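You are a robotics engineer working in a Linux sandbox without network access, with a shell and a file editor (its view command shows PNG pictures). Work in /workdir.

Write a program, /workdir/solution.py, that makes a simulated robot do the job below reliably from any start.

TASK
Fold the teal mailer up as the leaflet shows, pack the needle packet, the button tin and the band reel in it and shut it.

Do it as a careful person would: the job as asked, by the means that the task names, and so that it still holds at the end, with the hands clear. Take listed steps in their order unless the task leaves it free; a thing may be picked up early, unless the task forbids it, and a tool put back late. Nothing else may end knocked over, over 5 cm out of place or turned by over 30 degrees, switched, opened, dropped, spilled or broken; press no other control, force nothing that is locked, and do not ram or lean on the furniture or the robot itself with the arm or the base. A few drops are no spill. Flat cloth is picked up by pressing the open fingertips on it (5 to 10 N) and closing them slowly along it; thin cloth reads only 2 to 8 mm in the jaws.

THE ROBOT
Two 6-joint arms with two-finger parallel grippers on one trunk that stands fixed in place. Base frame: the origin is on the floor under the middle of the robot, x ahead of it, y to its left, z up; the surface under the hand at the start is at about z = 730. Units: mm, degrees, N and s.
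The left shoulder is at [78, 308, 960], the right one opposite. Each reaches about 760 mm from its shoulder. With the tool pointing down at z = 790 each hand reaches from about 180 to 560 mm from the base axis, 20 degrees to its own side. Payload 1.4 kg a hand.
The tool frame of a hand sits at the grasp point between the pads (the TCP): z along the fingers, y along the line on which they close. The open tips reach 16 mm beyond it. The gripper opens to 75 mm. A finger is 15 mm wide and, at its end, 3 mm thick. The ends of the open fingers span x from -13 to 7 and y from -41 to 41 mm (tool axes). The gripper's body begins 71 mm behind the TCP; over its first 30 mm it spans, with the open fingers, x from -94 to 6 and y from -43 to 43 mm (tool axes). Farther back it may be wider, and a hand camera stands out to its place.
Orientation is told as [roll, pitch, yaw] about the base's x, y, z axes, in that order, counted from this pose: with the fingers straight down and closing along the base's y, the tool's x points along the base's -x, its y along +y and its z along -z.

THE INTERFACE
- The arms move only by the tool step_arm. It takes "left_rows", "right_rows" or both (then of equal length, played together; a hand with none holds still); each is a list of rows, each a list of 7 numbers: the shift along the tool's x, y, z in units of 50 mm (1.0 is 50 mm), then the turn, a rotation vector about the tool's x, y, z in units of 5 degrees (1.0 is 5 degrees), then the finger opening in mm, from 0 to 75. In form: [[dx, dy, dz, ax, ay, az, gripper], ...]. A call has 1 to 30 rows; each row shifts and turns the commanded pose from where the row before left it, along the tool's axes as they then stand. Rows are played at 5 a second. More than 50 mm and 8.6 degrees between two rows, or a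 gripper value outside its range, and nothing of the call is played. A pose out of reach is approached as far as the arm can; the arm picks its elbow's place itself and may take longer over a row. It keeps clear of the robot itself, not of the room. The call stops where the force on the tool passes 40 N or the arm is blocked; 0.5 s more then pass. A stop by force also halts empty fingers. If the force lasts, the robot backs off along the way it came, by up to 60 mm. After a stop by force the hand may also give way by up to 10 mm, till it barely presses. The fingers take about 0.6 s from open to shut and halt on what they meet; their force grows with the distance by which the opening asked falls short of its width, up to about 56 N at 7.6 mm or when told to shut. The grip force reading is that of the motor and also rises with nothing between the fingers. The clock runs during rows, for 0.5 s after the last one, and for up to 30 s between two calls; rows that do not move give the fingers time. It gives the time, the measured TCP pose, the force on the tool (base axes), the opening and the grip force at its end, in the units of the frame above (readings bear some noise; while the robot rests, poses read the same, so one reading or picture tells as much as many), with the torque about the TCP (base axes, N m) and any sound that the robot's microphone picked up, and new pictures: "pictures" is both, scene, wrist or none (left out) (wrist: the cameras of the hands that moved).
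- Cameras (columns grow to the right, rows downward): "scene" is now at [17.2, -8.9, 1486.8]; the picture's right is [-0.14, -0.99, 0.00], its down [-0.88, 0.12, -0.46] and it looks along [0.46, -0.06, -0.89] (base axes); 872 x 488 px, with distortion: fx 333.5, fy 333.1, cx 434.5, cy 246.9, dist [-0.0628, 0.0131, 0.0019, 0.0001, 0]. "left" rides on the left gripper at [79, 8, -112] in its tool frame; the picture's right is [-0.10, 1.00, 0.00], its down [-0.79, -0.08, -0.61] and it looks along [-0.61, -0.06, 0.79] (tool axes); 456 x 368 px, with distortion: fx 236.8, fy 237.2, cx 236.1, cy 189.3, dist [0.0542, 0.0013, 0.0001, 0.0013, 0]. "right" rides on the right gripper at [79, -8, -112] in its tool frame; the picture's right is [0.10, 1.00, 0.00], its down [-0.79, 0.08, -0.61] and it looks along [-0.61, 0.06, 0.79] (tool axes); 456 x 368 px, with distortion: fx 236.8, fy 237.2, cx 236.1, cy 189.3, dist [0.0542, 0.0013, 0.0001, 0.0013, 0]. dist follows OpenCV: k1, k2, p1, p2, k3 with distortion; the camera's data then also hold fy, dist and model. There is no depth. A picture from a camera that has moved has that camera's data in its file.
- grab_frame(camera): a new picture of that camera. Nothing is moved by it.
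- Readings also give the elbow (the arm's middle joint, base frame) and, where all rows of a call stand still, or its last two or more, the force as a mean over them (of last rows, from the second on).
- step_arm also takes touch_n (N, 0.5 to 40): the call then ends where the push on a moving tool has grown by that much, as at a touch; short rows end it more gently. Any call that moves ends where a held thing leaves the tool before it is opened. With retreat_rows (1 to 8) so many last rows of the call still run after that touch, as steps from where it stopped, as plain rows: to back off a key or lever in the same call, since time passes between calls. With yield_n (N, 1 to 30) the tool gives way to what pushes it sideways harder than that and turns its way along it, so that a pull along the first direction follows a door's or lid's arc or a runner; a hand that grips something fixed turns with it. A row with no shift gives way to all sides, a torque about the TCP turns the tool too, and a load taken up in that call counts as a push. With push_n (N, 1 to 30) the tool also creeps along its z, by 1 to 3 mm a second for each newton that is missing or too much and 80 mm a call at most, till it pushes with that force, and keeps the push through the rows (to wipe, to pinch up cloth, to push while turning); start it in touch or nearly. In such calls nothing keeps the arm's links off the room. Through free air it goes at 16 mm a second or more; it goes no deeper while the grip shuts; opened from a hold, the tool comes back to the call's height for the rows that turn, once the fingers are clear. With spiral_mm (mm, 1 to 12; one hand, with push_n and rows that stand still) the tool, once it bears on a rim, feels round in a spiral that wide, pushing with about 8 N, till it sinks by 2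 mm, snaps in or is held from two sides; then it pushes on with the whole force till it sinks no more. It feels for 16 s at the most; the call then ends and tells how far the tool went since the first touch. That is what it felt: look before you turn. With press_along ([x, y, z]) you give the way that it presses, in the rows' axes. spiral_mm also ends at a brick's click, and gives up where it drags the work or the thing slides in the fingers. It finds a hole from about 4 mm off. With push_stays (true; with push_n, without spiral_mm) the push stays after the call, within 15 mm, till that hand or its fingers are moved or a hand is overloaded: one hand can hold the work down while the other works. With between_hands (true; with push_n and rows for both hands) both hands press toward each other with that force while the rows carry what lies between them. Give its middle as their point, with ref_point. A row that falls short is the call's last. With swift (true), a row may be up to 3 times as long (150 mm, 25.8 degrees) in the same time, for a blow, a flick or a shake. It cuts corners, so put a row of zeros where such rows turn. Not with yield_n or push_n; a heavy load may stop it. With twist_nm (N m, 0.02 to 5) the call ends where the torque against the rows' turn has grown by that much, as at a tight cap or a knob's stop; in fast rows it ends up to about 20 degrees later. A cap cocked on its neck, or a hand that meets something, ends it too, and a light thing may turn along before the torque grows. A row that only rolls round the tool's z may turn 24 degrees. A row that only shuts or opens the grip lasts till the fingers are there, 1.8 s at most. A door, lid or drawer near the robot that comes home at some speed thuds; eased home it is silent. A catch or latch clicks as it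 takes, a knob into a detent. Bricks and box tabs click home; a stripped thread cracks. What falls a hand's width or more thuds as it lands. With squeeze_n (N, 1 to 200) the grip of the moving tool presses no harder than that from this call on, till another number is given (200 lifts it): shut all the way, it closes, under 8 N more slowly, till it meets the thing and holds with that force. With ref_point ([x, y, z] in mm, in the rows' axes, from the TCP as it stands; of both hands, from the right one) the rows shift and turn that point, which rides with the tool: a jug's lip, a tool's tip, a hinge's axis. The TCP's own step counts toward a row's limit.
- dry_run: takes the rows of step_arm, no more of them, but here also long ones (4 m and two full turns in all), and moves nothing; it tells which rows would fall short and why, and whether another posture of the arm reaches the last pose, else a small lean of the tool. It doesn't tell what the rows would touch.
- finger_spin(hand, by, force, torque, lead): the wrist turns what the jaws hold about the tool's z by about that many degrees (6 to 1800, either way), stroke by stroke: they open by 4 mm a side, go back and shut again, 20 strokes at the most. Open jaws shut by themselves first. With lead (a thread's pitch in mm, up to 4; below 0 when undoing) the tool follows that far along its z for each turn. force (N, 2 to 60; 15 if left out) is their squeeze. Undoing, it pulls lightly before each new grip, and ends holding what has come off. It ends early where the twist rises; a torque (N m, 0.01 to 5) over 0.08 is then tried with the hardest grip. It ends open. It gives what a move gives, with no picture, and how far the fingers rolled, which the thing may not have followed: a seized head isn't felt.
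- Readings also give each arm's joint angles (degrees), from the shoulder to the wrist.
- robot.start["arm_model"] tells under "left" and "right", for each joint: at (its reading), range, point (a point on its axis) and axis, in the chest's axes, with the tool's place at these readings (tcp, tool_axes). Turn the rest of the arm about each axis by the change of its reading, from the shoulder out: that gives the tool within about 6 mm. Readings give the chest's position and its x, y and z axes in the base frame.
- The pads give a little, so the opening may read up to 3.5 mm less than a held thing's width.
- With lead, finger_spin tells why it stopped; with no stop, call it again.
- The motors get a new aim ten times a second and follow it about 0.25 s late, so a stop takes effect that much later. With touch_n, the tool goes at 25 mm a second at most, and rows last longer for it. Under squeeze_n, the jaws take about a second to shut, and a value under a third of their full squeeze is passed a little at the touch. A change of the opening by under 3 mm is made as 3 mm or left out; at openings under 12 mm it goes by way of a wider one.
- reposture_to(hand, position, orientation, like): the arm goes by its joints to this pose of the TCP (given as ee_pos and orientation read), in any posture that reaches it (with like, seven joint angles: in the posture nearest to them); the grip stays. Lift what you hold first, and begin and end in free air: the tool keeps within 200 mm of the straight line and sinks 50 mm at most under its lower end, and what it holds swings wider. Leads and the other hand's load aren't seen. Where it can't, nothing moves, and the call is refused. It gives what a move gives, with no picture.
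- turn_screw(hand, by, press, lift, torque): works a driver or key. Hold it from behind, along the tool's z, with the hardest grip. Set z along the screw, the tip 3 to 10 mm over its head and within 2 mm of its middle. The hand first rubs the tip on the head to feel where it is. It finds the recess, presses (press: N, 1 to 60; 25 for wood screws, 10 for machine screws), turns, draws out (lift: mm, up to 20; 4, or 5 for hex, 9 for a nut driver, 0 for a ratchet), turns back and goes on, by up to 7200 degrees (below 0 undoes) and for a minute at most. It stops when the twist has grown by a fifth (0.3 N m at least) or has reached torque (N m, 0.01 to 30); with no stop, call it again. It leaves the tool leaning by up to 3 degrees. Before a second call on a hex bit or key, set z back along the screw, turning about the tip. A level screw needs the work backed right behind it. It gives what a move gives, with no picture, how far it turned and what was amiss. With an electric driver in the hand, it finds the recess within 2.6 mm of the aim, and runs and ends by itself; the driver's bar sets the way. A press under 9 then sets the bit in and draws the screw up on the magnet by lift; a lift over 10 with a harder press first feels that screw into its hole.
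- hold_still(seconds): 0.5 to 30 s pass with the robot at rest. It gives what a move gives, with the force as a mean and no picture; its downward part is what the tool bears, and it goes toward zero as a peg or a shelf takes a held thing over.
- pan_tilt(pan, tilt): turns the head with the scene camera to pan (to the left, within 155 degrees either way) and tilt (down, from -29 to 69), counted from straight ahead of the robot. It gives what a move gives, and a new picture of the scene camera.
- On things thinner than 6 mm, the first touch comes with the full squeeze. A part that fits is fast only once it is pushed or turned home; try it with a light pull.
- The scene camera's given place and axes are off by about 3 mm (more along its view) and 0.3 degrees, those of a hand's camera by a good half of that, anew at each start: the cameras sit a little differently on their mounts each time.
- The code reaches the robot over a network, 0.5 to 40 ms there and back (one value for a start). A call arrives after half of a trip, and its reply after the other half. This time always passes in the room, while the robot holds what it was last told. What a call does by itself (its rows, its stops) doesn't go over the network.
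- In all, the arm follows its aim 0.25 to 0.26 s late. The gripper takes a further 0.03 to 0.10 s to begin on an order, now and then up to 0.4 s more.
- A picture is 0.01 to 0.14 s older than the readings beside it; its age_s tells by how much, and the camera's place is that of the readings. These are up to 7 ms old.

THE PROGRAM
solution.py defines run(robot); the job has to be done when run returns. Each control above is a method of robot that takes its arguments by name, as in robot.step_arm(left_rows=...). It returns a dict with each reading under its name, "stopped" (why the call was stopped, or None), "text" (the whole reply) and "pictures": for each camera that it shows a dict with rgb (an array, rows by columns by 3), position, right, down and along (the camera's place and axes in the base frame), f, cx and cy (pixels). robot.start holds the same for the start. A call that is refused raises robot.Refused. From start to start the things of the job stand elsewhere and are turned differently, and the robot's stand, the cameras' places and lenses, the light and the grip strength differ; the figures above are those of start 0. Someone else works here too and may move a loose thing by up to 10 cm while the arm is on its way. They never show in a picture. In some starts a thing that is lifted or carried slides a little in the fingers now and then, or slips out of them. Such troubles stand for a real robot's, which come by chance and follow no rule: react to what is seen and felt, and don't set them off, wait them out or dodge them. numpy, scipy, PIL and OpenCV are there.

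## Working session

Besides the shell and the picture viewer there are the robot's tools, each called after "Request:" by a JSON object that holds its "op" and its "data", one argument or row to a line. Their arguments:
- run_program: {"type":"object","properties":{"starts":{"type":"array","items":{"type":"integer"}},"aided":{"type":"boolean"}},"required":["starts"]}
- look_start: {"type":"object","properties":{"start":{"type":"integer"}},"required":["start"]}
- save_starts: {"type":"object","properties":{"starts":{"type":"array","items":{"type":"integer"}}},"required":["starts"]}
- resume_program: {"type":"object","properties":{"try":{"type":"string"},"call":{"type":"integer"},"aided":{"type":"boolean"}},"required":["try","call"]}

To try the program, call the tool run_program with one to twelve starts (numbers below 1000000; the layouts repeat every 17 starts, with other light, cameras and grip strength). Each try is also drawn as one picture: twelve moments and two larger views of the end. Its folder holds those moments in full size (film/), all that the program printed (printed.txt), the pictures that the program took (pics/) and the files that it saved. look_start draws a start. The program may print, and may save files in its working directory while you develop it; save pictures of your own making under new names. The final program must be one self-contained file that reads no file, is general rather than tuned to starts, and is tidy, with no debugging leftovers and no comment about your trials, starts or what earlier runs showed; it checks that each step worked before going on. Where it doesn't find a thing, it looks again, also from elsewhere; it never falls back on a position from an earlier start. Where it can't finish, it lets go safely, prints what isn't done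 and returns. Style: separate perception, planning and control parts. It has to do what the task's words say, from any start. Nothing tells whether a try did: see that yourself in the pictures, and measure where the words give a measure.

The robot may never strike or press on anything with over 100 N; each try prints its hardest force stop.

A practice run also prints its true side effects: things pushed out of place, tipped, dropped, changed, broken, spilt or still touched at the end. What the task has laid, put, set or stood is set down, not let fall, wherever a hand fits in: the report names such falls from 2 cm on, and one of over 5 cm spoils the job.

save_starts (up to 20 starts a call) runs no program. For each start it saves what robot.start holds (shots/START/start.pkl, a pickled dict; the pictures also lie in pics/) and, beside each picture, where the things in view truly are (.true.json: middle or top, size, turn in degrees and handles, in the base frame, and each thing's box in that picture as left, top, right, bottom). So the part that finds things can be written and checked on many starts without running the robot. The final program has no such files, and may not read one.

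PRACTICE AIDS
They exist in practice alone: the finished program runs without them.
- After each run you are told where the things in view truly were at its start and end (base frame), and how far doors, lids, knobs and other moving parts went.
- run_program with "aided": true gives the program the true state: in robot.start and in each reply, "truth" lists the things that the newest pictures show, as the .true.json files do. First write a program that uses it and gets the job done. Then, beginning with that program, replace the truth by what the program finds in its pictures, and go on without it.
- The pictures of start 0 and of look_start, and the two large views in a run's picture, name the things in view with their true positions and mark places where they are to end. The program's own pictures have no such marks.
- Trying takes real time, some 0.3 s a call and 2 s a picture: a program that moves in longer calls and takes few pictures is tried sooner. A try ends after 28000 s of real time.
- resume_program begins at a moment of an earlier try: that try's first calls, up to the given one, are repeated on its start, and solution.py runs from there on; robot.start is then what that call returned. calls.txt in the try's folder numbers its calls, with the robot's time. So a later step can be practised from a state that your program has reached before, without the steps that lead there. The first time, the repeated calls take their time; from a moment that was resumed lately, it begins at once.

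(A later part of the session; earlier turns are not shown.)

```bash
cd /workdir; cat src/g_job.py src/d_planning.py
```

```text
# ------------------------------------------------------------------------------ the job

class Job:
    """The stages of the job.  Each one looks at what is there and may be begun again after a failure."""

    def __init__(self, rig):
        self.rig = rig
        self.sightings, self.blanks = [], []
        self.things, self.packed = [], []
        self.foot, self.lead = 900.0, RIGHT

    def stages(self):
        return [("find the mailer and calibrate the arms", self.survey),
                ("put the blank in place", self.place_blank),
                ("fold the back wall up", self.back_wall),
                ("fold the front wall up", self.front_wall),
                *[(f"fold the {NAME[side]} {wall} ear in", functools.partial(self.ear, side, wall))
                  for wall in ("front", "back") for side in SIDES],
                *[(f"roll the {NAME[side]} side wall over", functools.partial(self.side_wall, side)) for side in SIDES],
                ("pack the needle packet, the button tin and the band reel", self.pack),
                ("fold the tuck flap", self.tuck),
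                *[(f"fold the {NAME[side]} wing", functools.partial(self.wing, side)) for side in SIDES],
                ("shut the lid", self.shut)]

    def find_blank(self):
        for pan in (0, 25, -25):
            self.rig.turn_head(pan)
            view = self.rig.view()
            blank = search_mailer(view, Mailer(x=400.0), range(-180, 180, 6), 300)
            blank = fit_mailer([view], blank, {"x": 20, "y": 20, "yaw": 10})[0]
            if agreement([view], fit_mailer([view], blank, {"x": 8, "y": 8, "z": 15, "yaw": 2})[0])[1] > 0.55:
                self.rig.turn_head(0)
                self.rig.mailer, self.foot = blank, leaflet_foot(view, blank)
                self.rig.work_pose = Mailer(x=float(np.clip(self.foot - 225, 378, 412)), yaw=-90.0)
                return
        raise Failed("the flat mailer is nowhere to be seen")

    def survey(self):
        go_home(self.rig)
        self.find_blank()
        self.calibrate(8)

    def calibrate(self, count):
        """Show the flat blank to all three cameras and work out how the arms and cameras truly stand."""
        rig, number = self.rig, len(self.blanks)
        views = [rig.view()]
        for side in SIDES:
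            for flight in survey_poses(rig, side, self.foot, count, number):
                rig.fly(side, *flight, PAUSE, frame=ROOM)
                views.append(rig.view(side))
            go_home(rig, side)
        views.append(rig.view())
        sightings = [(number, view, *seen) for view in views for seen in [sight_blank(view, rig.mailer)] if seen]
        cameras = collections.Counter(view.shot.camera for _, view, *_ in sightings)
        require(cameras[HEAD] == 2 and min(cameras[LEFT], cameras[RIGHT]) >= count / 2, "too few pictures show the blank well")
        require(apart(sightings[0][2], sightings[-1][2]) < 6, "the mailer was moved while the arms were calibrated")
        self.sightings += sightings
        calibration, self.blanks = rig.calibration.refined(self.sightings, self.blanks + [rig.mailer])
        rig.calibrate(calibration)
        rig.mailer = self.blanks[-1]

    def find_things(self):
        """Look for the things that are not packed yet; where one is missing, look from elsewhere."""
        rig, found = self.rig, []
        wanted = collections.Counter(disc=2, packet=1) - collections.Counter(thing.kind for thing in self.packed)
        grid = np.meshgrid(np.arange(150.0, 760, 2), np.arange(-620.0, 520, 2), indexing="ij")

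        def note(view):
            for thing in filter(None, [*find_discs(view, grid), find_packet(view, grid)]):
                known = [other.place for other in found] + [rig.mailer.world(other.place) for other in self.packed]
                if (all(norm(thing.place - place) > 30 for place in known)
                        and sum(other.kind == thing.kind for other in found) < wanted[thing.kind]):
                    found.append(thing)
            return len(found) == sum(wanted.values())

        complete = note(rig.view())
        for side, (ahead, heading) in itertools.product(SIDES, ((330, 40), (430, 0), (300, -50))):
            if not complete:
                rig.fly(side, To(at(side, 310, ahead, 150), aim(side, heading, 5)), PAUSE, frame=ROOM)
                complete = note(rig.view(side)) or note(rig.view())
                go_home(rig, side)
        require(complete, "not all of the things are to be seen")
        self.things = found

    def clear_floor(self, polygons):
        """Park the things that lie on this part of the table."""
        floor = Floor(polygons)
        go_home(self.rig)
        self.find_things()
        for index, thing in enumerate(self.things):
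            if floor.room(thing.place) < thing.radius + 3:
                self.things[index] = park(self.rig, thing, self.things[:index] + self.things[index + 1:], floor) or thing
                go_home(self.rig)

    def place_blank(self):
        """Clear the table and slide the blank to where one hand can get under its lid."""
        rig = self.rig
        go_home(rig)
        look(rig)
        self.lead = RIGHT if wrap(rig.mailer.yaw + 90) < 0 else LEFT
        goal = self.first_place()
        self.clear_floor(swept(rig.mailer, goal) + WORK_ZONE)
        for _ in range(8):
            look(rig)
            if apart(rig.mailer, goal) < 14:
                break
            steps = (between(rig.mailer, goal, min(1, most / apart(rig.mailer, goal))) for most in (150, 90, 50))
            step, plan = next(((step, plan) for step in steps for plan in [plan_drag(rig, step, self.foot)] if plan),
                              (None, None))
            require(plan, "the hands cannot reach the blank to slide it")
            drag(rig, step, plan)
        require(apart(rig.mailer, goal) < 25, "the blank does not follow the fingers")
        self.clear_floor(WORK_ZONE)
        if len(self.blanks) < 2:
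            look(rig)
            self.calibrate(6)

    def first_place(self):
        return Mailer(x=float(np.clip(self.foot - 285, 312, 338)), y=-5.0 * self.lead, yaw=-90.0 - 30 * self.lead)

    def back_wall(self):
        rig, side = self.rig, self.lead
        look(rig, wall_angles("back"))
        if rig.mailer["back"] < 13:
            if apart(rig.mailer, self.first_place()) > 25:
                self.place_blank()
            start_back_wall(rig, side)
        for until in (148, 151):
            if rig.mailer["back"] < 83:
                finish_back_wall(rig, side, until)
        require(rig.mailer["back"] > 81, "the back wall does not stay upright")

    def front_wall(self):
        rig = self.rig
        look(rig, "back", "lid", wall_angles("front"))
        for until in (146, 149, 152):
            if rig.mailer["front"] < 84:
                raise_front_wall(rig, self.lead, Mailer(x=437.0, yaw=-90.0), until)
        require(rig.mailer["front"] > 83, "the front wall does not stay upright")

    def put_box_in_place(self):
        """Slide the box back if it has strayed, and set its front wall upright if that leans out."""
        rig, leaning = self.rig, self.rig.mailer["front"] < 83
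        if leaning or apart(rig.mailer, rig.work_pose) > 30:
            side = RIGHT if rig.mailer["y"] < 0 else LEFT
            way_out = hold_front_wall(rig, side)
            if leaning:
                rig.wait(20)
            let_go_of_card(rig, side, 36, way_out)
            stand_by(rig)

    def fold_till(self, done, creases, hold, fold, strengths):
        """While one hand holds the mailer, fold with the other, more strongly each time; tells whether it is seen done."""
        rig, (side, grip) = self.rig, hold
        inspect(rig, *creases)
        for strength in strengths:
            if done():
                break
            if grip is not hold_front_wall:
                self.put_box_in_place()
            way_out = grip(rig, side)
            fold(rig, -side, strength)
            let_go_of_card(rig, side, 42, way_out)
            inspect(rig, *creases)
        return done()

    def ear(self, side, wall):
        name = part(side, wall + " ear")
        grip = hold_front_wall if wall == "front" else functools.partial(hold_lid, back=86)
        require(self.fold_till(lambda: self.rig.mailer[name] > 79, ("back", "front", angles(name, -45, 110)), (-side, grip),
                               lambda rig, side, until: fold_ear(rig, side, wall, until), (143, 149, 155)),
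                f"the {name} does not stay in")

    def side_wall(self, side):
        """A side wall that is latched stays upright, and its two tabs have clicked."""
        rig, name, clicks = self.rig, part(side, "outer"), self.rig.clicks
        self.fold_till(lambda: rig.mailer[name] > 80 and rig.clicks >= clicks + 2,
                       ("back", angles("front", 62, 94), flap_angles(side)),
                       (-side, functools.partial(hold_lid, back=90)), lambda rig, side, _: roll_flap(rig, side), range(3))
        require(rig.mailer[name] > 80, f"the {NAME[side]} side wall does not latch")
        expect(rig, flap_folds(side, *LATCHED))

    def take_stock(self):
        """Find the things that were not known to be packed, and note those of them that lie in the box."""
        rig = self.rig
        go_home(rig)
        look(rig)
        self.find_things()
        inside = [(np.abs(rig.mailer.local(thing.place)[:2]) < [85, 53]).all() for thing in self.things]
        self.packed += [Thing(thing.kind, rig.mailer.local(thing.place), thing.yaw - rig.mailer.yaw)
                        for thing in itertools.compress(self.things, inside)]
        self.things = [thing for thing, packed in zip(self.things, inside) if not packed]

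    def pack(self):
        """Pack the packet, then the discs."""
        rig = self.rig
        for _ in range(8):
            self.take_stock()
            if not self.things:
                return
            self.put_box_in_place()
            thing, *others = sorted(self.things, key=lambda thing: (thing.kind != "packet", -thing.place[1]))
            taken = [np.sign(other.place[0]) for other in self.packed if other.kind == "disc"]
            plan = plan_packing(rig, thing, others, [side for side in SIDES if side not in taken])
            if plan:
                pack(rig, thing, others, plan)
            else:
                require(park(rig, thing, others, Floor(BOX_ZONE)), f"the {thing.kind} is out of reach")
        raise Failed("not all of the things are in the box")

    def tuck(self):
        require(self.fold_till(lambda: self.rig.mailer["tuck"] > 48, ("lid", angles("tuck", -10, 100)),
                               (LEFT, functools.partial(hold_lid, back=90, x=69, y=165, tilt=70)), fold_tuck, (108, 116)),
                "the tuck flap does not stay folded")

    def wing(self, side):
        name = part(side, "wing")
        require(self.fold_till(lambda: self.rig.mailer[name] > 89, ("lid", "tuck", angles(name, -15, 110)),
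                               (-side, functools.partial(hold_tuck, force=5)), fold_wing, (155, 161, 166)),
                f"the {name} does not stay square")

    def shut(self):
        """Crease the lid, lead its tuck flap into the box and press it home."""
        rig = self.rig
        for _ in range(7):
            inspect(rig, "back", lid_angles(-7, 91))
            if rig.mailer["lid"] > 87:
                return go_home(rig)
            if rig.mailer["lid"] > 30:
                shut_lid(rig, LEFT)
            else:
                self.put_box_in_place()
                crease_lid(rig, LEFT, 68)
        raise Failed("the lid does not stay shut")


def withdraw(rig):
    """Let go, and take both hands away from the work."""
    rig.move({side: [To(force=NO_FORCE)] for side in SIDES})
    for side, arm in rig.arms.items():
        arm.loaded = arm.loaded and arm.gap > 8
        if arm.loaded:
            put_back(rig, side)
    rig.move({side: [To(opening=min(75, arm.gap + 25) if arm.opening < arm.gap + 1 else arm.opening), PAUSE, PAUSE]
              for side, arm in rig.arms.items()}, squeeze_n=200)
    for side in SIDES:
        tip, axes = rig.tip(side, goal=True, frame=ROOM)
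        for way_out in (-axes[:, 2] * 70 + Z * 20, -axes[:, 2] * 40 + Z * 20, Z * 60):
            try:
                rig.go(side, To(tip + way_out * (tip[2] < 215)), frame=ROOM)
                break
            except Failed:
                continue
    go_home(rig)


def attempt(rig, stage, tries=4):
    """Run a stage; after a failure take the hands away and begin it again."""
    for left in reversed(range(tries)):
        try:
            return stage()
        except Failed as trouble:
            print(f"{trouble}; {'trying again' if left else 'giving up'}")
            withdraw(rig)
    raise Failed("no try is left")


def run(robot):
    job = Job(Rig(robot))
    stages = job.stages()
    for number, (_, stage) in enumerate(stages):
        try:
            attempt(job.rig, stage)
        except (Failed, robot.Refused) as trouble:
            print(f"Stopped: {trouble}. Not done: " + "; ".join(name for name, _ in stages[number:]))
            return
    print("The mailer is folded, packed and shut.")


# ----------------------------------------------------------------------------- planning

def home(side):
    return To(at(side, 400, 340, 230), aim(side, 0, 10), 75, NO_FORCE)


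def radial(side, point):
    """Heading, in the room's frame, and distance of a base-frame point from this side's shoulder."""
    ahead, inward = point[0] - 60, 300 + side * point[1]
    return np.degrees(np.arctan2(inward, ahead)), np.hypot(ahead, inward)


def body_clearance(centres, radii):
    """Distance of an arm's spheres from the robot's own platform, shoulders and mast."""
    x, y, z = centres.T
    platform = np.hypot(np.maximum(x - PLATFORM_EDGE, 0), np.maximum(z - PLATFORM_TOP, 0)) - radii
    shoulder = np.where(z < 1010, np.hypot(x - 60, np.abs(y) - 300) - radii - 60, np.inf)[:-4]
    return min(platform.min(), shoulder.min(), (np.hypot(x, y) - radii - 40).min())


def leaflet_clearance(centres, radii, foot):
    return (foot - 15 + 0.3 * (centres[:, 2] - TABLE) - centres[:, 0] - radii).min()


def posture(rig, side, way, clearance=10):
    """The joint angles for a waypoint if the arm takes it with ease, else None."""
    arm, R = rig.arms[side], ROOM.axes @ way.axes
    try:
        q = arm.reach(ROOM.world(way.tip) - R[:, 2] * TIP, R)
    except Failed:
        return None
    easy = arm.chain.margin(q) > 8 and q[2] > 20 and body_clearance(*arm.errors.spheres(q, way.opening)) > clearance
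    return q if easy else None


def survey_poses(rig, side, foot, count, seed):
    """Flights to poses from which the hand's camera sees the blank, in postures as unlike as may be."""
    arm, target, found = rig.arms[side], ROOM.local(rig.mailer.world([0, 50, 0])), []

    def free(q, height):
        centres, radii = arm.errors.spheres(q, 75)
        return (leaflet_clearance(centres, radii, foot) > 15 and (centres[:, 2] - radii).min() > TABLE + height
                and body_clearance(centres, radii) > 8 and (side * centres[:, 1]).max() < 190)

    def direct(a, b):
        return all(free(q, 30) for q in np.linspace(a, b, 9)[1:-1])

    rest = posture(rig, side, home(side))
    low, high = [-20, 0, -95, -70, -70, 210], [125, 62, 135, 70, 70, 330]
    for heading, tilt, roll, dx, dy, distance in np.random.default_rng(seed).uniform(low, high, (700, 6)):
        axes = aim(side, heading, tilt, roll)
        along = axes @ [-0.61, 0, 0.79]
        way = To(target + [dx, dy, 0] - along * distance + axes @ [-79, 0, 128], axes, 75)
        q = posture(rig, side, way) if along[2] < -0.5 and 45 < way.tip[2] < 210 else None
        if q is not None and free(q, 42) and direct(rest, q):
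            found.append((q, way))
    scale, chosen = np.array([1.5, 1.5, 1, 1.5, 1.5, 0.5]), []
    for _ in range(min(count, len(found))):
        others = [q for q, _ in chosen] or [np.mean([q for q, _ in found], 0)]
        chosen.append(max(found, key=lambda option: min(norm((option[0] - q) * scale) for q in others)))
    chosen.sort(key=lambda option: option[0][5])
    return [[way] if direct(before, q) else [home(side), way]
            for before, (q, way) in zip([rest] + [q for q, _ in chosen], chosen)]


def between(a, b, share):
    """The mailer's pose on its way from a to b."""
    x, y, _ = a.origin + share * (b.origin - a.origin)
    return a.but(x=x, y=y, yaw=a.yaw + share * wrap(b.yaw - a.yaw))


def apart(a, b):
    """About how far the mailer's outer parts lie from each other in two poses."""
    return norm(a.origin - b.origin) + 2.5 * abs(wrap(a.yaw - b.yaw))


NEAREST_PRESS = 295.0    # nearer to the robot than this, the table may end
DRAG_POINTS = [(0, -90), (0, 0), (0, 85), (0, 245)] + [(side * x, y) for side in SIDES for x, y in
                                                        ((185, 0), (120, 0), (55, -85), (55, 85), (55, 180))]


def plan_drag(rig, goal, foot):
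    """For each hand the flat point that it presses and its axes, to slide the blank to the goal; or None."""
    poses = [between(rig.mailer, goal, share) for share in (0, 0.5, 1)]
    options = {side: [] for side in SIDES}
    for side, point, swing in itertools.product(SIDES, DRAG_POINTS, (0, 55, -40)):
        spots = [pose.world([*point, 3]) for pose in poses]
        heading, distance = radial(side, spots[1])
        axes = aim(side, heading + swing, np.interp(distance, [400, 620], [18, 45]))
        if min(spot[0] for spot in spots) < NEAREST_PRESS or (swing and distance > 480):
            continue
        joints = [posture(rig, side, To(ROOM.local(spot + Z * up), axes, 0), 32)
                  for spot, up in zip(spots + spots[::2], (0, 0, 0, 50, 50))]
        if all(q is not None for q in joints):
            spheres = [rig.arms[side].errors.spheres(q, 0) for q in joints[:3]]
            if min(leaflet_clearance(*s, foot) for s in spheres) > 0:
                options[side].append((np.array([*point, 3.0]), axes, spheres, 0.4 * abs(swing) + 0.7 * max(0, distance - 420)))

    def merit(pair):
        (a, _, spheres_a, cost_a), (b, _, spheres_b, cost_b) = pair
        gap = min((np.linalg.norm(ca[:, None] - cb, axis=2) - ra[:, None] - rb).min()
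                  for (ca, ra), (cb, rb) in zip(spheres_a, spheres_b))
        return min(norm(a - b), 320) - cost_a - cost_b if gap > 30 and norm(a - b) > 140 else -np.inf

    best = max(itertools.product(*options.values()), key=merit, default=None)
    return None if best is None or merit(best) == -np.inf else {side: o[:2] for side, o in zip(SIDES, best)}


class Floor:
    """The part of the table that has to be free of things: a map of the distance from it."""

    CELL = 5.0

    def __init__(self, polygons):
        self.grid = table_grid(self.CELL)
        free = np.ones(self.grid[0].shape, np.uint8)
        for polygon in polygons:
            cv2.fillConvexPoly(free, self.cells(polygon)[:, ::-1].copy(), 0)
        self.distance = cv2.distanceTransform(free, cv2.DIST_L2, 5) * self.CELL

    def cells(self, points):
        return ((np.asarray(points)[..., :2] - [self.grid[0][0, 0], self.grid[1][0, 0]]) / self.CELL).round().astype(np.int32)

    def room(self, point):
        return self.distance[tuple(np.clip(self.cells(point), 0, np.array(self.distance.shape) - 1))]


def swept(mailer, goal):
    """Base-frame outlines of the flat blank on its way to the goal."""
    return [between(mailer, goal, share).world(outline) for share in np.linspace(0, 1, 12) for outline in OUTLINES]


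WORK_ZONE = [np.array([(150, -245), (640, -245), (640, 245), (150, 245)]),
             np.array([(385, -330), (480, -330), (480, 330), (385, 330)])]
BOX_ZONE = [np.array([(150, -150), (640, -150), (640, 150), (150, 150)])]


def grasp_headings(thing, side):
    """Headings in the room's frame with which the jaws can take the thing, the easiest first."""
    heading, _ = radial(side, thing.place)
    if thing.kind == "packet":
        heading += wrap(side * thing.yaw - heading, 180)
        return [heading, wrap(heading + 180)]
    return [heading + turn for turn in (0, 30, -30, 60, -60, 90)]


HOVER = 100.0    # from this height the hand comes down on a thing


def grip_height(axes):
    """How high over its floor the fingers' end takes a thing."""
    return 3 + 6 * abs(axes[2, 0])


def can_handle(rig, side, place, axes, others):
    """Whether the open hand can go down to this place with these axes, clear of the other things."""
    joints = [posture(rig, side, To(ROOM.local(place) + Z * up, axes, 75)) for up in (5, HOVER)]
    if any(q is None for q in joints):
        return False
    centres, radii = rig.arms[side].errors.spheres(joints[0], 75)
    low = centres[:, 2] - radii < TABLE + THING_HEIGHT + 4
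    return all((np.linalg.norm((centres - other.place)[low, :2], axis=1) - radii[low]).min() > other.radius
               for other in others)


def plan_grasp(rig, thing, others, tilts=(10, 20, -10, 33, -22, 45), sides=SIDES):
    """The hand, heading and tilt with which to take the thing, or None."""
    for side in sorted(sides, key=lambda side: side * thing.place[1]):
        for tilt, heading in itertools.product(tilts, grasp_headings(thing, side)):
            if can_handle(rig, side, thing.place, aim(side, heading, tilt), others):
                return side, heading, tilt
    return None


PACKING_TILT = {"packet": 31, "disc": 10}


def plan_packing(rig, thing, others, free_slots):
    """The hand, heading and tilt with which the thing can go into the box, and its slot there; or None.

    The packet lies across the middle (slot 0) with a disc on either side of it.
    """
    for side in sorted(SIDES, key=lambda side: side * thing.place[1]):
        if thing.kind == "packet":
            slot, tilts = 0, (PACKING_TILT["packet"],)
        else:
            slot, tilts = (side, (PACKING_TILT["disc"], 18, 0, -10)) if side in free_slots else (-side, (25,))
        grasp = plan_grasp(rig, thing, others, tilts, (side,))
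        if grasp:
            return (*grasp, slot)
    return None


def plan_parking(rig, side, thing, tilt, others, floor):
    """A free place out of the way where this hand can set the thing down, and the heading for it; or None."""
    widest = max([330.0] + [-side * other.place[1] for other in (thing, *others) if abs(other.place[1]) < 430])
    places = [np.array([x, -side * y, TABLE]) for x in range(315, 570, 15) for y in np.arange(widest, 200, -15)]
    places = [p for p in places if floor.room(p) > thing.radius + 12
              and all(norm(p - other.place) > thing.radius + other.radius + 35 for other in others)]
    for place in sorted(places, key=lambda p: 0.15 * norm(p - thing.place) - min(floor.room(p), 65)):
        for swing in (0, 30):
            heading = radial(side, place)[0] + swing
            if all(can_handle(rig, side, place, aim(side, heading, t), others) for t in (tilt, PACKING_TILT[thing.kind])):
                return place, heading
    return None


def distance_to_way(point, a, b):
    share = np.clip((point - a) @ (b - a) / max(1.0, (b - a) @ (b - a)), 0, 1)
    return norm(a + share * (b - a) - point)
```

```bash
cd /workdir; cat src/e_skills.py
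```

```text
# ------------------------------------------------------------------------------- skills

def look(rig, *creases, cameras=(HEAD,)):
    """Find the mailer anew; gives how far it lay from where it was believed.

    The creases that are given by name are fitted too, and those given by a scan are sought through it.
    """
    views = [rig.view(camera) for camera in cameras]
    before = rig.mailer
    seen = locate_mailer(views, before, [crease for crease in creases if isinstance(crease, str)],
                         [crease for crease in creases if not isinstance(crease, str)])
    count, share = agreement(views, seen)
    if count < 25 or share < 0.35:
        raise Failed("the mailer is not seen well enough")
    rig.mailer = seen
    return apart(before, seen)


def expect(rig, changes):
    rig.mailer = rig.mailer.but(changes)


def require(condition, trouble):
    if not condition:
        raise Failed(trouble)


def lower_finger(axes):
    return -int(np.sign(axes[2, 1]))


def go_home(rig, *sides):
    rig.move({side: [home(side)] for side in sides or SIDES}, frame=ROOM, step=35.0, by_joints=True)
    rig.anchor(*sides or SIDES)


def approach(rig, side, way, *creases, finger=0):
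    """Fly to a waypoint by the mailer (`way` gives it), and follow if the mailer has been moved meanwhile."""
    for _ in range(3):
        rig.fly(side, way(), finger=finger)
        moved = look(rig, *creases)
        require(moved < 45, "the mailer has been moved")
        if moved < 8:
            return


def press_down(rig, side, spot, axes, opening, force):
    """Hold the flat card down with the fingertips."""
    approach(rig, side, lambda: To(spot + Z * 50, axes, opening, NO_FORCE), "back")
    rig.go(side, To(spot + Z * 10, axes), To(spot + Z * 2), To(force=-Z * force), step=12.0)


def lift_off(rig, side, height=50):
    rig.go(side, To(force=NO_FORCE), To(rig.tip(side, goal=True)[0] + Z * height))


def shut_on_card(rig, side):
    rig.go(side, To(opening=0))
    require(0.3 < rig.arms[side].gap < 7, f"the {NAME[side]} hand did not get hold of the card")


def let_go_of_card(rig, side, opening, way_out):
    """Ease the push, open, and back off by `way_out`."""
    tip, _ = rig.tip(side, goal=True)
    rig.go(side, To(force=NO_FORCE))
    rig.go(side, To(opening=opening), PAUSE, PAUSE, To(tip + way_out))


def drag(rig, goal, plan):
    """Slide the flat blank over the table under one fingertip of each hand."""
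    start, press = rig.mailer, 6.0
    poses = [between(start, goal, 1.04 * share) for share in np.linspace(0, 1, 2 + int(apart(start, goal) / 12))]
    tracks = {side: [ROOM.local(pose.world(point)) for pose in poses] for side, (point, _) in plan.items()}
    rig.move({side: [To(tracks[side][0] + Z * 50, plan[side][1], 0)] for side in plan},
             frame=ROOM, step=35.0, by_joints=True)
    if look(rig) > 15:
        return
    rig.move({side: [To(track[0] + Z * 8), To(track[0] + Z), To(force=-Z * press)] for side, track in tracks.items()},
             frame=ROOM, step=12.0)
    pulls = {side: (track[-1] - track[0]) / max(10.0, norm(track[-1] - track[0])) * 0.45 * (press + 2)
             for side, track in tracks.items()}
    rig.move({side: [To(force=pulls[side] - Z * press), *[To(spot + Z) for spot in track[1:]], To(force=-Z * press)]
              for side, track in tracks.items()}, frame=ROOM, step=30.0)
    rig.move({side: [To(force=NO_FORCE), To(track[-1] + Z * 50)] for side, track in tracks.items()}, frame=ROOM)
    rig.mailer = goal


def lid_track(side, angle):
    """The lower finger under the side edge of the lid, with the back wall at this angle."""
    tip = on({"back": angle}, "back", side * np.interp(angle, [0, 16, 60], [66, 60, 55]),
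             np.interp(angle, [90, 140], [230, 224]), np.interp(angle, [0, 16, 60, 90], [3, 6, 5, 2]))
    axes = aim(side, np.interp(angle, [45, 90], [90, 120]), np.interp(angle, [0, 15, 45, 100, 143], [45, 55, 58, 55, 40]),
               np.interp(angle, [0, 45, 100, 143], [90, 55, 40, 55]))
    return To(tip, axes, np.interp(angle, [0, 45, 90], [75, 65, 60]), NO_FORCE)


def swing_lid(rig, side, *stations):
    rig.go(side, *[lid_track(side, angle) for angle in stations], finger=lower_finger(lid_track(side, 0).axes), step=25.0)


def work_under_edge(rig, side, edge):
    """Press a fingertip against the card's cut edge, raise it by friction and rock the tip in under it."""
    inward = at(side, -1, 0, 0)

    def axes(tilt, pitch, yaw):
        R = aim(side, 90, tilt, 90)
        return rot(np.cross(R[:, 0], inward) * yaw) @ rot(np.cross(R[:, 0], -Z) * pitch) @ R

    finger = lower_finger(axes(12, 0, 0))
    rig.fly(side, To(edge - inward * 12 + Z * 40, axes(12, 0, -8), 75), finger=finger)
    look(rig, cameras=(HEAD, side))
    for step, *path in (
            (8, To(edge - inward * 10 + Z * 8), To(edge - inward * 10, force=-Z)),
            (4, To(edge - inward, force=inward - Z), To(force=3.5 * inward - Z)),
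            (2, To(force=3.5 * inward), To(edge - inward + Z * 7)),
            (20, To(axes=axes(12, 22, -8)), To(axes=axes(12, 22, 12)), To(axes=axes(35, 22, 12))),
            (4, To(edge + inward * 8 + Z * 7, axes(45, 10, 5), force=2 * inward))):
        rig.go(side, *path, finger=finger, step=step)


def start_back_wall(rig, side):
    """Get under the flat lid and bend the back crease a little; the finger stays under the lid."""
    rig.fly(side, To(at(side, 110, 230, 100), aim(side, 70, 15, 70), 75))
    press_down(rig, -side, at(-side, 10, 5, 3), aim(-side, 80, 35), 70, 22)
    work_under_edge(rig, side, at(side, 76.5, 234, 0))
    swing_lid(rig, side, 4, 8, 12, 16)
    look(rig, angles("back", 0, 25))
    require(rig.mailer["back"] > 6, "the finger did not get under the lid")
    swing_lid(rig, side, 25, 35, 45, 55, 55, 45, 35, 25, 14)
    lift_off(rig, -side, 30)
    rig.go(-side, To(at(-side, 172, 0, 50), aim(-side, 70, 38)))
    expect(rig, {"back": 16})


def press_wall_over(rig, side, wall, x, finger, until):
    """Press a wall that leans far inward down by force till it is at this angle, and give its crease time."""
    outward = 1 if wall == "back" else -1
    push = unit([0, -0.35 * outward, -1])

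    def way(angle, force):
        return To(on({wall: angle}, wall, x, outward * 104, 3), force=push * force)

    rig.go(side, way(141, 5), finger=finger, trim=0)
    for force in (10, 13, 16, 19, 22, 25, 26):
        rig.go(side, way(until + 0.5, force), finger=finger, trim=0)
        _, y, z = rig.tip(side, finger)[0]
        if np.degrees(np.arctan2(z - HALF_CARD, outward * y - 54)) > until:
            break
    rig.go(side, way(until - 1.5, 5), finger=finger, trim=0)
    rig.wait(8)


def finish_back_wall(rig, side, until):
    """Swing the lid over the base, then press the back wall itself so far that it springs back to upright."""
    finger = lower_finger(lid_track(side, 0).axes)
    press_down(rig, -side, at(-side, 178, 0, 3), aim(-side, 80, 45), 72, 20)
    if rig.mailer["back"] < 70:
        start = max(12, rig.mailer["back"] - 13)
        entry = lid_track(side, start)
        if norm(rig.tip(side, finger)[0] - entry.tip) > 25:
            rig.fly(side, entry._replace(tip=entry.tip + at(side, 60, 0, 0)), finger=finger)
        swing_lid(rig, side, *np.arange(start, 131, 10), 140)
        rig.wait(5)
        swing_lid(rig, side, 130, 120, 110, 100, 90, 76)
        rig.go(side, To(lid_track(side, 76).tip + at(side, 100, 0, 0)), finger=finger)
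        look(rig, "lid", angles("back", 0, 100))
        require(rig.mailer["back"] > 66, "the back wall did not come up")

    def behind(angle, out=4, x=-20):
        return on({"back": angle}, "back", side * x, 106, out)

    def sweep(force, *stations, **options):
        rig.go(side, *[To(behind(a), force=(behind(a, 0) - behind(a, 1)) * force) for a in stations], step=25.0, **options)

    rig.fly(side, To(behind(70, 25, 160) + Z * 50, aim(side, 135, 67, 70), 0))
    rig.go(side, To(behind(70, 25, 100)), To(behind(70, 15)), step=25.0)
    sweep(1.5, 75, 85, 95)
    sweep(2.5, 105, 115, trim=0.6)
    sweep(3, 125, 135, trim=0.6)
    press_wall_over(rig, side, "back", side * -20, 0, until)
    sweep(0, 135, 120, 105, 90, 75)
    rig.go(side, To(behind(70, 25, 100)), To(behind(70, 25, 160) + Z * 50), step=25.0)
    lift_off(rig, -side)
    look(rig, "lid", wall_angles("back"))


def take_by_tuck(rig, side):
    """Pinch the side edge of the upright tuck flap; gives the waypoint of that hold."""
    def hold(back):
        return To(on({"back": back}, "back", side * 56, 238), rot(X * (back - 90)) @ aim(side, 90, 75))

    def lean():
        return rig.mailer["back"] + 0.66 * rig.mailer["lid"]

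    approach(rig, side, lambda: To(hold(lean()).tip + at(side, 70, 0, 20), hold(lean()).axes, 70, NO_FORCE), "back", "lid")
    rig.go(side, hold(lean()), step=25.0)
    shut_on_card(rig, side)
    rig.go(side, hold(79))
    expect(rig, {"back": 79})
    return hold(79)


def slide_held(rig, side, goal, lift):
    """Slide the mailer, which this hand holds, to the goal."""
    start, (tip, axes) = rig.mailer, rig.tip(side, goal=True)
    poses = [between(start, goal, share) for share in np.linspace(0, 1, 2 + int(apart(start, goal) / 14))]
    rig.go(side, *[To(start.local(pose.world(tip)) + Z * lift, start.axes.T @ pose.axes @ axes) for pose in poses], step=25.0)
    rig.mailer = poses[-1]


def front_axes(side, tilt):
    return aim(side, 0, tilt, -90) @ rot(Y * -20)


def raise_front_wall(rig, side, goal, until):
    """This hand puts the mailer in place and holds it; the other gets under the front wall and folds it over."""
    folder, finger = -side, lower_finger(front_axes(-side, 45))

    def sweep(x, force, *stations, **options):
        rig.go(folder, *[To(on({"front": a}, "front", folder * x, -np.interp(a, [20, 50], [99, 104]),
                               np.interp(a, [0, 20, 60], [3, 8, 3])),
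                            front_axes(folder, np.interp(a, [0, 20, 90, 140], [45, 46, 45, 35])),
                            np.interp(a, [0, 60, 140], [75, 70, 40]), rot(X * -a) @ Z * force) for a in stations],
               finger=finger, step=25.0, **options)

    rig.fly(folder, To(at(folder, 190, -40, 110), aim(folder, 60, 30), 75))
    flat, back = rig.mailer["front"] < 25, rig.mailer["back"]
    if flat or apart(rig.mailer, goal) > 25:
        take_by_tuck(rig, side)
        slide_held(rig, side, goal, 1)
        look(rig, "back")
        tip, axes = rig.tip(side, goal=True)
        if flat:
            rig.fly(folder, To(at(folder, 120, -120, 90), aim(folder, 30, 25, -40)),
                    To(at(folder, 52, -140, 40), front_axes(folder, 45)), finger=finger)
            rig.go(side, To(tip + Z * 50, rot(X * -7) @ axes))
            rig.go(folder, To(at(folder, 52, -138, 10)), To(at(folder, 50, -104, 10)), finger=finger, step=10.0)
            rig.move({side: [To(tip + Z * 25), To(tip, axes)],
                      folder: [To(at(folder, 50, -100, 9)), To(at(folder, 50, -98, 8))]}, {folder: finger}, step=10.0)
        rig.go(side, To(opening=70), PAUSE, To(tip + at(side, 40, 0, 0), rot(X * -3) @ aim(side, 90, 66)))
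        expect(rig, {"back": back})
    rig.go(side, To(at(side, 150, 35, 170), aim(side, 85, 55)), To(at(side, 150, 0, 120), aim(side, 85, 48), 54))
    if flat:
        rig.go(side, To(at(side, 35, 0, 53), aim(side, 84, 45)), step=35.0)
        rig.go(side, To(at(side, 35, 0, 13)), To(at(side, 35, 0, 5)), To(force=-Z * 22), step=12.0)
        look(rig, "back", angles("front", 0, 20))
        sweep(50, 4, 20)
        for angle in (35, 50, 65, 80, 92):
            sweep(50, 4, angle - 7, angle, trim=0.6)
        sweep(50, 1, 80, 65, 50)
        sweep(50, 0, 35)
        lift_off(rig, side, 30)
        look(rig, "back", angles("front", 0, 70))
        require(rig.mailer["front"] > 20, "the finger did not get under the front wall")
    else:
        rig.fly(folder, To(at(folder, 120, -120, 90), aim(folder, 30, 25, -40)),
                To(at(folder, 52, -150, 50), front_axes(folder, 45)), finger=finger)
    rig.go(side, To(at(side, 175, 0, 53), aim(side, 72, 37), 72), step=35.0)
    press_down(rig, side, at(side, 175, 0, 3), aim(side, 72, 37), 72, 22)
    sweep(-35, 0, rig.mailer["front"] - 14)
    sweep(-35, 1.5, *[a for a in (35, 50, 65, 80) if a > rig.mailer["front"]], 86)
    for angle in (92, 107, 122, 137):
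        sweep(-35, 3.5, angle - 6, angle, trim=0.6)
    press_wall_over(rig, folder, "front", folder * -30, finger, until)
    sweep(-35, 1, 130, 110, 90)
    sweep(-35, 0, 70)
    rig.go(folder, To(at(folder, -20, -110, 90)), To(at(folder, 120, -100, 120), aim(folder, 45, 30, 30)),
           To(at(folder, 200, -60, 130)), step=30.0)
    lift_off(rig, side, 70)
    look(rig, "back", wall_angles("front"))


def stand_by(rig, *sides):
    """Hands beside the mailer, out of the head camera's way and with their own cameras on it."""
    rig.move({side: [To(at(side, 250, -25, 135), aim(side, 75, 42), 75, NO_FORCE)] for side in sides or SIDES},
             step=35.0, by_joints=True)
    rig.anchor(*sides or SIDES)


def inspect(rig, *creases):
    stand_by(rig)
    look(rig, *creases, cameras=(HEAD, LEFT, RIGHT))


def hold_front_wall(rig, side):
    """Pinch the front wall, slide the mailer to its working place and press it down there."""
    spot, axes = at(side, 35, -55, 26), aim(side, 90, 32)
    lean = -Y * 40 * np.cos(np.radians(rig.mailer["front"]))
    approach(rig, side, lambda: To(spot + lean + at(side, 35, -1, 70), axes, 40))
    rig.go(side, To(spot + lean), step=15.0)
    shut_on_card(rig, side)
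    if apart(rig.mailer, rig.work_pose) > 12:
        slide_held(rig, side, rig.work_pose, 2)
    rig.go(side, To(spot, axes, force=-Z * 8))
    expect(rig, {"front": 90})
    look(rig, "back")
    return at(side, 35, -3, 70)


def hold_lid(rig, side, back, x=48, y=192, tilt=60):
    """Pinch the upright lid through its wing, set the back wall to this angle and press the mailer down."""
    def way(angle):
        return To(on({"back": angle}, "back", side * x, y), rot(X * (angle - 90)) @ aim(side, 90, tilt))

    def before():
        tip, axes = way(rig.mailer["back"] + 0.5 * rig.mailer["lid"])[:2]
        return To(tip - axes[:, 2] * (163 - x), axes, 75)

    approach(rig, side, before, "back")
    rig.go(side, way(rig.mailer["back"] + 0.5 * rig.mailer["lid"]))
    shut_on_card(rig, side)
    rig.go(side, way(back), To(force=-Z * 8), step=10.0)
    expect(rig, {"back": back + 1, "lid": 0})
    look(rig, "back")
    return -way(back).axes[:, 2] * (163 - x)


EAR_AIMS = {"front": [(45, 45, 120), (45, 40, 120), (75, 30, 150), (105, 35, 180)],
            "back": [(105, 45, 120), (85, 45, 120), (75, 48, 120), (72, 52, 120)]}


def fold_ear(rig, side, wall, until):
    """Push an ear so far into the box that it springs back to stand along the side."""
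    name, end = part(side, wall + " ear"), 1 if wall == "back" else -1

    def way(angle, force=0.0):
        folds = {**rig.mailer.folds, name: angle}
        tip, inside = (on(folds, name, side * 127, end * np.interp(angle, [60, 143], [86, 77]), out) for out in (5, 4))
        axes = aim(side, *[np.interp(angle, [-10, 45, 90, 143], column) for column in zip(*EAR_AIMS[wall])])
        return To(tip, axes, 0, (inside - tip) * force)

    start = rig.mailer[name] - 15
    entry = way(start)
    rig.fly(side, To(at(side, 190, entry.tip[1], 80), way(45).axes, 0))
    rig.go(side, To(entry.tip + at(side, 35, 0, 0)), entry)
    for index, angle in enumerate(np.linspace(start, until, 1 + int((until - start) / 21))[1:]):
        rig.go(side, way(angle - 10, 1.5), way(angle, 1.5), trim=0.6 if index else None)
    rig.wait(8)
    level = way(until).tip[2]
    rig.go(side, *[way(angle)._replace(tip=np.r_[way(angle).tip[:2], level]) for angle in (125, 105, 85, 70)],
           To(way(70).tip + at(side, 40, 0, 0)), To(way(70).tip + at(side, 80, -10, 35)))
    expect(rig, {name: 85})


def flap_axes(side, roll):
    return aim(side, 0, np.interp(roll, [0, 30, 90, 150], [10, 12, 28, 35]), 0,
               np.interp(roll, [0, 45, 90, 130, 180, 210], [50, 52, 42, 25, 8, 0]))


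def flap_way(side, roll):
    """The inner finger on a side flap that is rolled up this far; the other finger stays outside the wall."""
    folds = flap_folds(side, *np.clip(roll - np.array([0, 90, 180]), 0, 90))
    x, out = np.interp(roll, [35, 83, 190, 240], [205, 178, 178, 200]), np.interp(roll, [20, 60, 90], [10, 4, 3])
    tip, inside = (on(folds, part(side, "inner"), side * x, -5, out - deeper) for deeper in (0, 1))
    return To(tip, flap_axes(side, roll), np.clip(100 - side * tip[0], 0, 75) * (roll > 100),
              (inside - tip) * np.interp(roll, [30, 85, 110, 180, 190, 240], [0.5, 1.5, 5, 6, 7, 3]))


def get_under_flap(rig, side):
    """The holding hand tips the mailer so that this hand can go under the flat side flap; tells whether it has."""
    tip, axes = rig.tip(-side, goal=True)
    pivot = at(-side, 93, 0, 0)

    def tipped(share):
        turn = rot(Y * -side * 12 * share)
        return To(pivot + turn @ (tip - pivot) + Z * 12 * share, turn @ axes, force=NO_FORCE)

    rig.fly(side, To(at(side, 235, -5, 80), flap_axes(side, 0), 0))
    rig.go(side, To(at(side, 255, -5, 45)))
    rig.go(-side, *map(tipped, (0, 0.25, 0.5, 0.75, 1)))
    rig.go(side, To(at(side, 245, -5, 20)), To(at(side, 203, -5, 16)))
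    rig.move({-side: [tipped(0.66), tipped(0.33), tipped(0), To(force=-Z * 10)],
              side: [To(at(side, 202, -5, 26)), To(at(side, 200, -5, 36)), To(flap_way(side, 25).tip)]})
    look(rig, "back", angles(part(side, "outer"), 0, 42))
    return rig.mailer[part(side, "outer")] > 8


def catch_flap(rig, side):
    """Straddle a side flap that was rolled and has sprung back, and stand its outer wall up."""
    name = part(side, "outer")

    def way(angle, force):
        tip, inside = (on({name: angle}, name, side * 133, -5, out) for out in (3, 2))
        return To(tip, aim(side, 0, np.interp(angle, [45, 90], [12, 28]), 0, np.interp(angle, [45, 90], [55, 35])),
                  75, (inside - tip) * force)

    entry = way(max(25, rig.mailer[name] - 15), 0)
    rig.fly(side, entry._replace(tip=entry.tip + at(side, 60, 0, 20)), finger=-side)
    rig.go(side, To(entry.tip + at(side, 30, 0, 0)), entry, way(60, 2), way(75, 3), way(90, 4),
           To(axes=flap_axes(side, 230), opening=50), finger=-side)


def roll_flap(rig, side):
    """Raise a side flap, roll it over the ears and latch it."""
    outer, top = rig.mailer[part(side, "outer")], rig.mailer[part(side, "top")]
    stretches = [(83, 90), (105, 120, 135), (150, 165, 180), (190, 200), (210, 220), (230, 240)]
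    if outer > 80:
        rig.fly(side, To(at(side, 110, -45, 110), flap_axes(side, 270), 36))
        rig.go(side, To(at(side, 89.5, -35, 95)), To(at(side, 89.5, -12, 40)))
        stretches = []
    elif top > 30:
        catch_flap(rig, side)
        stretches = stretches[-1:]
    else:
        if outer > 25:
            entry = flap_way(side, outer - 12)
            rig.fly(side, To(entry.tip + at(side, 70, 0, 0), entry.axes, 0))
            rig.go(side, entry)
        elif not get_under_flap(rig, side):
            return rig.go(side, To(at(side, 255, -5, 60)))
        rig.go(side, *[flap_way(side, roll) for roll in (45, 55, 65, 75)], finger=side)
    for stretch in stretches:
        rig.go(side, *[flap_way(side, roll) for roll in stretch], finger=side, trim=0.5)
    latch_flap(rig, side)


def latch_flap(rig, side):
    """Squeeze the double wall and push it down till both its tabs click into the base."""
    def way(opening, height, force=0):
        return To(at(side, 94.5 - opening / 2, -5, height), flap_axes(side, 270), opening, -Z * force)

    clicks = rig.clicks
    rig.go(side, way(36, 16, 3), way(36, 15), step=8.0)
    closing = [way(opening, 15 + 0.8 * (36 - opening)) for opening in range(33, 11, -3)]
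    for _ in range(4):
        rig.go(side, *closing, way(9, 38), PAUSE, PAUSE, PAUSE)
        rig.go(side, way(9, 22, 8), PAUSE, step=4.0)
        rig.go(side, way(9, rig.tip(side)[0][2]))
        if rig.clicks >= clicks + 2:
            expect(rig, flap_folds(side, *LATCHED))
            break
        closing = [way(15, 20), way(15, 30)]
    rig.go(side, To(opening=36), PAUSE, To(at(side, 89.5, -35, 95)))


def tuck_grip(rig, side, angle):
    folds = {**rig.mailer.folds, "tuck": angle}
    return To(on(folds, "tuck", side * 50, 248), rot(X * (angle + rig.mailer["lid"])) @ aim(side, 90, 68))


def hold_tuck(rig, side, force):
    """Pinch the side edge of the tuck flap and press down."""
    def before():
        tip, axes = tuck_grip(rig, side, rig.mailer["tuck"])[:2]
        return To(tip - axes[:, 2] * 70, axes, 50)

    approach(rig, side, before, "lid", "tuck")
    rig.go(side, tuck_grip(rig, side, rig.mailer["tuck"]))
    shut_on_card(rig, side)
    rig.go(side, To(force=-Z * force))
    return -rig.tip(side, goal=True)[1][:, 2] * 75


def fold_tuck(rig, side, until):
    """Turn the tuck flap over in a pinch as far as the wrist goes, then press it on with the upper finger."""
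    def way(angle, force):
        tip, inside = (on({**rig.mailer.folds, "tuck": angle}, "tuck", side * 52, 262, out) for out in (3, 2))
        return To(tip, opening=40, force=(inside - tip) * force)

    hold_tuck(rig, side, 0)
    rig.go(side, *[tuck_grip(rig, side, angle) for angle in np.linspace(rig.mailer["tuck"], 66, 5)[1:]])
    upper = -lower_finger(tuck_grip(rig, side, 66).axes)
    rig.go(side, way(68, 3), PAUSE, PAUSE, finger=upper)
    for angle in (82, 96, until):
        rig.go(side, way(angle - 7, 4), way(angle, 4), finger=upper, trim=0.6)
    rig.wait(8)
    tip, axes = way(45, 0).tip, rig.tip(side, goal=True)[1]
    rig.go(side, way(85, 0), way(65, 0), way(45, 0), To(tip - axes[:, 2] * 80), finger=upper)
    expect(rig, {"tuck": 62})


WING_AIMS = [(95, 57, 120), (78, 57, 120), (62, 58, 120), (60, 60, 120), (60, 63, 120)]


def fold_wing(rig, side, until):
    """Push a wing of the lid so far in that it springs back to square, with the force that it proves to take."""
    name = part(side, "wing")

    def way(angle, force=0.0):
        tip, inside = (on({**rig.mailer.folds, name: angle}, name, side * 121, 166, out) for out in (5, 4))
        axes = aim(side, *[np.interp(angle, [-10, 45, 90, 125, 155], column) for column in zip(*WING_AIMS)])
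        return To(tip, rot(X * rig.mailer["lid"]) @ axes, 0, (inside - tip) * force)

    angle, force = rig.mailer[name] - 5, 2.0
    entry = way(angle - 15)
    rig.fly(side, entry._replace(tip=entry.tip + at(side, 55, 0, 10)))
    rig.go(side, entry)
    arc = {a: way(a).tip for a in np.arange(-40, 180, 0.5)}
    for _ in range(16):
        ahead = min(angle + 22, until)
        rig.go(side, way((angle + ahead) / 2, force), way(ahead, force))
        tip = rig.tip(side)[0]
        angle = min(arc, key=lambda a: norm(arc[a] - tip))
        force = np.clip(rig.push(side) @ way(angle, 1).force, 0, 8)
        if angle > until - 2:
            break
    rig.wait(8)
    rig.go(side, *map(way, (130, 110, 90, 70)), To(way(70).tip + at(side, 60, 0, 10)))
    expect(rig, {name: 90})


def astride(rig, side, lid, tuck, reaches, tilt, lift=0.0):
    """The fingers astride the lid's front corner, their ends this far along the tuck flap and along the lid."""
    folds = {**rig.mailer.folds, "lid": lid, "tuck": tuck}
    near, far = on(folds, "tuck", 0, TUCK_CREASE + reaches[0], 1.5), on(folds, "lid", 0, TUCK_CREASE - reaches[1], 1.5)
    _, y, z = far - near
    turn = rot(X * np.degrees(np.arctan2(z, y)))
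    tip = (near + far) / 2 + turn @ Z * (7 * np.sin(np.radians(tilt)) + lift)
    return To(tip, turn @ aim(side, 90, tilt), norm(far - near), NO_FORCE)


def crease_lid(rig, side, until):
    """Press the lid down by its corner, with the tuck flap outside, till its crease gives."""
    def way(lid, lift=0.0):
        push = [0, -np.interp(lid, [0, 25, 80], [0.5, 1.4, 2]), -np.interp(lid, [0, 30, 50, 80], [5, 3.5, 1.5, 0.3])]
        return astride(rig, side, lid, rig.mailer["tuck"], (18, 12), np.interp(lid, [0, 40], [72, 55]), lift)._replace(
            force=rot(X * lid) @ push * (not lift))

    start = rig.mailer["lid"]
    approach(rig, side, lambda: way(start, 45))
    rig.go(side, way(start, 10), way(start, 1), way(start), step=15.0)
    for lid in np.linspace(start, until, 2 + int((until - start) / 18))[1:]:
        rig.go(side, way(lid - 6), way(lid), trim=0.4)
    rig.wait(8)
    rig.go(side, way(until - 15, 1), way(until - 30, 5), way(until - 35, 45))
    expect(rig, {"lid": 0.6 * until})


def rear_finger(side):
    return int(np.sign(aim(side, 90, 30)[1, 1]))


def on_lid(rig, side, lid, turn, opening, force):
    """The rear finger on the lid."""
    return To(on({**rig.mailer.folds, "lid": lid}, "lid", 0, TUCK_CREASE - 34, 5), rot(X * turn) @ aim(side, 90, 30),
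              opening, -Z * force)


def tuck_in(rig, side):
    """Push the tuck flap in with one finger and lead the lid down with the other, which then stays on it.

    The other hand backs the box meanwhile.
    """
    rear, lid, tuck = rear_finger(side), rig.mailer["lid"], rig.mailer["tuck"]

    def way(lid, fold, slack, lift=0.0):
        reach = np.interp(lid, [54, 67], [41, 36])
        tip, axes, opening, _ = astride(rig, side, lid, fold, (reach, 34), 30, lift)
        push = (rot(X * (lid + fold)) @ -Y * np.interp(fold, [tuck, 118], [0, 145 / reach])
                + rot(X * lid) @ -Y * np.interp(lid, [45, 67], [0.8, 2]) * (slack < 1))
        return To(tip - axes[:, 1] * rear * (opening / 2 + 1), axes, min(75, opening + slack), push)

    rig.fly(-side, To(at(-side, 150, 30, 90), aim(-side, 90, 50, 70), 0), To(at(-side, 125, 72, 55), aim(-side, 101, 48, 100)))
    approach(rig, side, lambda: way(lid, tuck, 10, 60), finger=-rear)
    rig.move({side: [way(lid, tuck, 10, 10)], -side: [To(at(-side, 5, 72, 48)), To(at(-side, 5, 61, 52))]}, {side: -rear})
    low = max(lid, 45)
    for station in ((lid, tuck, 10), (low + 1, 85, 8), (low + 2, 103, 4), (max(low, 48), 120, 1), (53, 122, 0), (61, 120, 0),
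                    (67, 114, 0)):
        rig.move({side: [way(*station), PAUSE], -side: [To(force=-Y * way(*station).force[1])]}, {side: -rear}, trim=0.6)
    rig.move({side: [on_lid(rig, side, 69, 12, rig.arms[side].opening, 2.5), on_lid(rig, side, 72, 0, 55, 3)],
              -side: [To(force=NO_FORCE)]}, {side: rear})
    rig.go(-side, To(at(-side, 5, 75, 50)), To(at(-side, 135, 80, 55)))
    rig.fly(-side, To(at(-side, 180, 40, 100), aim(-side, 90, 50, 70)))
    stand_by(rig, -side)
    expect(rig, {"lid": 72, "tuck": 90})
    look(rig, lid_angles(58, 80), cameras=(HEAD, -side))


def shut_lid(rig, side):
    """Lead the tuck flap in behind the front wall, and if it is seen there, press the lid home."""
    rear = rear_finger(side)
    if rig.mailer["tuck"] < 84:
        tuck_in(rig, side)
    else:
        above = on_lid(rig, side, rig.mailer["lid"], -8, 60, 0)
        approach(rig, side, lambda: above._replace(tip=above.tip + Z * 70), finger=rear)
    if rig.mailer["tuck"] >= 84:
        rig.go(side, on_lid(rig, side, 81, -8, 60, 4), on_lid(rig, side, 90, -12, 60, 10), PAUSE, finger=rear)
        rig.wait(8)
        expect(rig, {"lid": 90, "tuck": 90})
    lift_off(rig, side, 110)
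```

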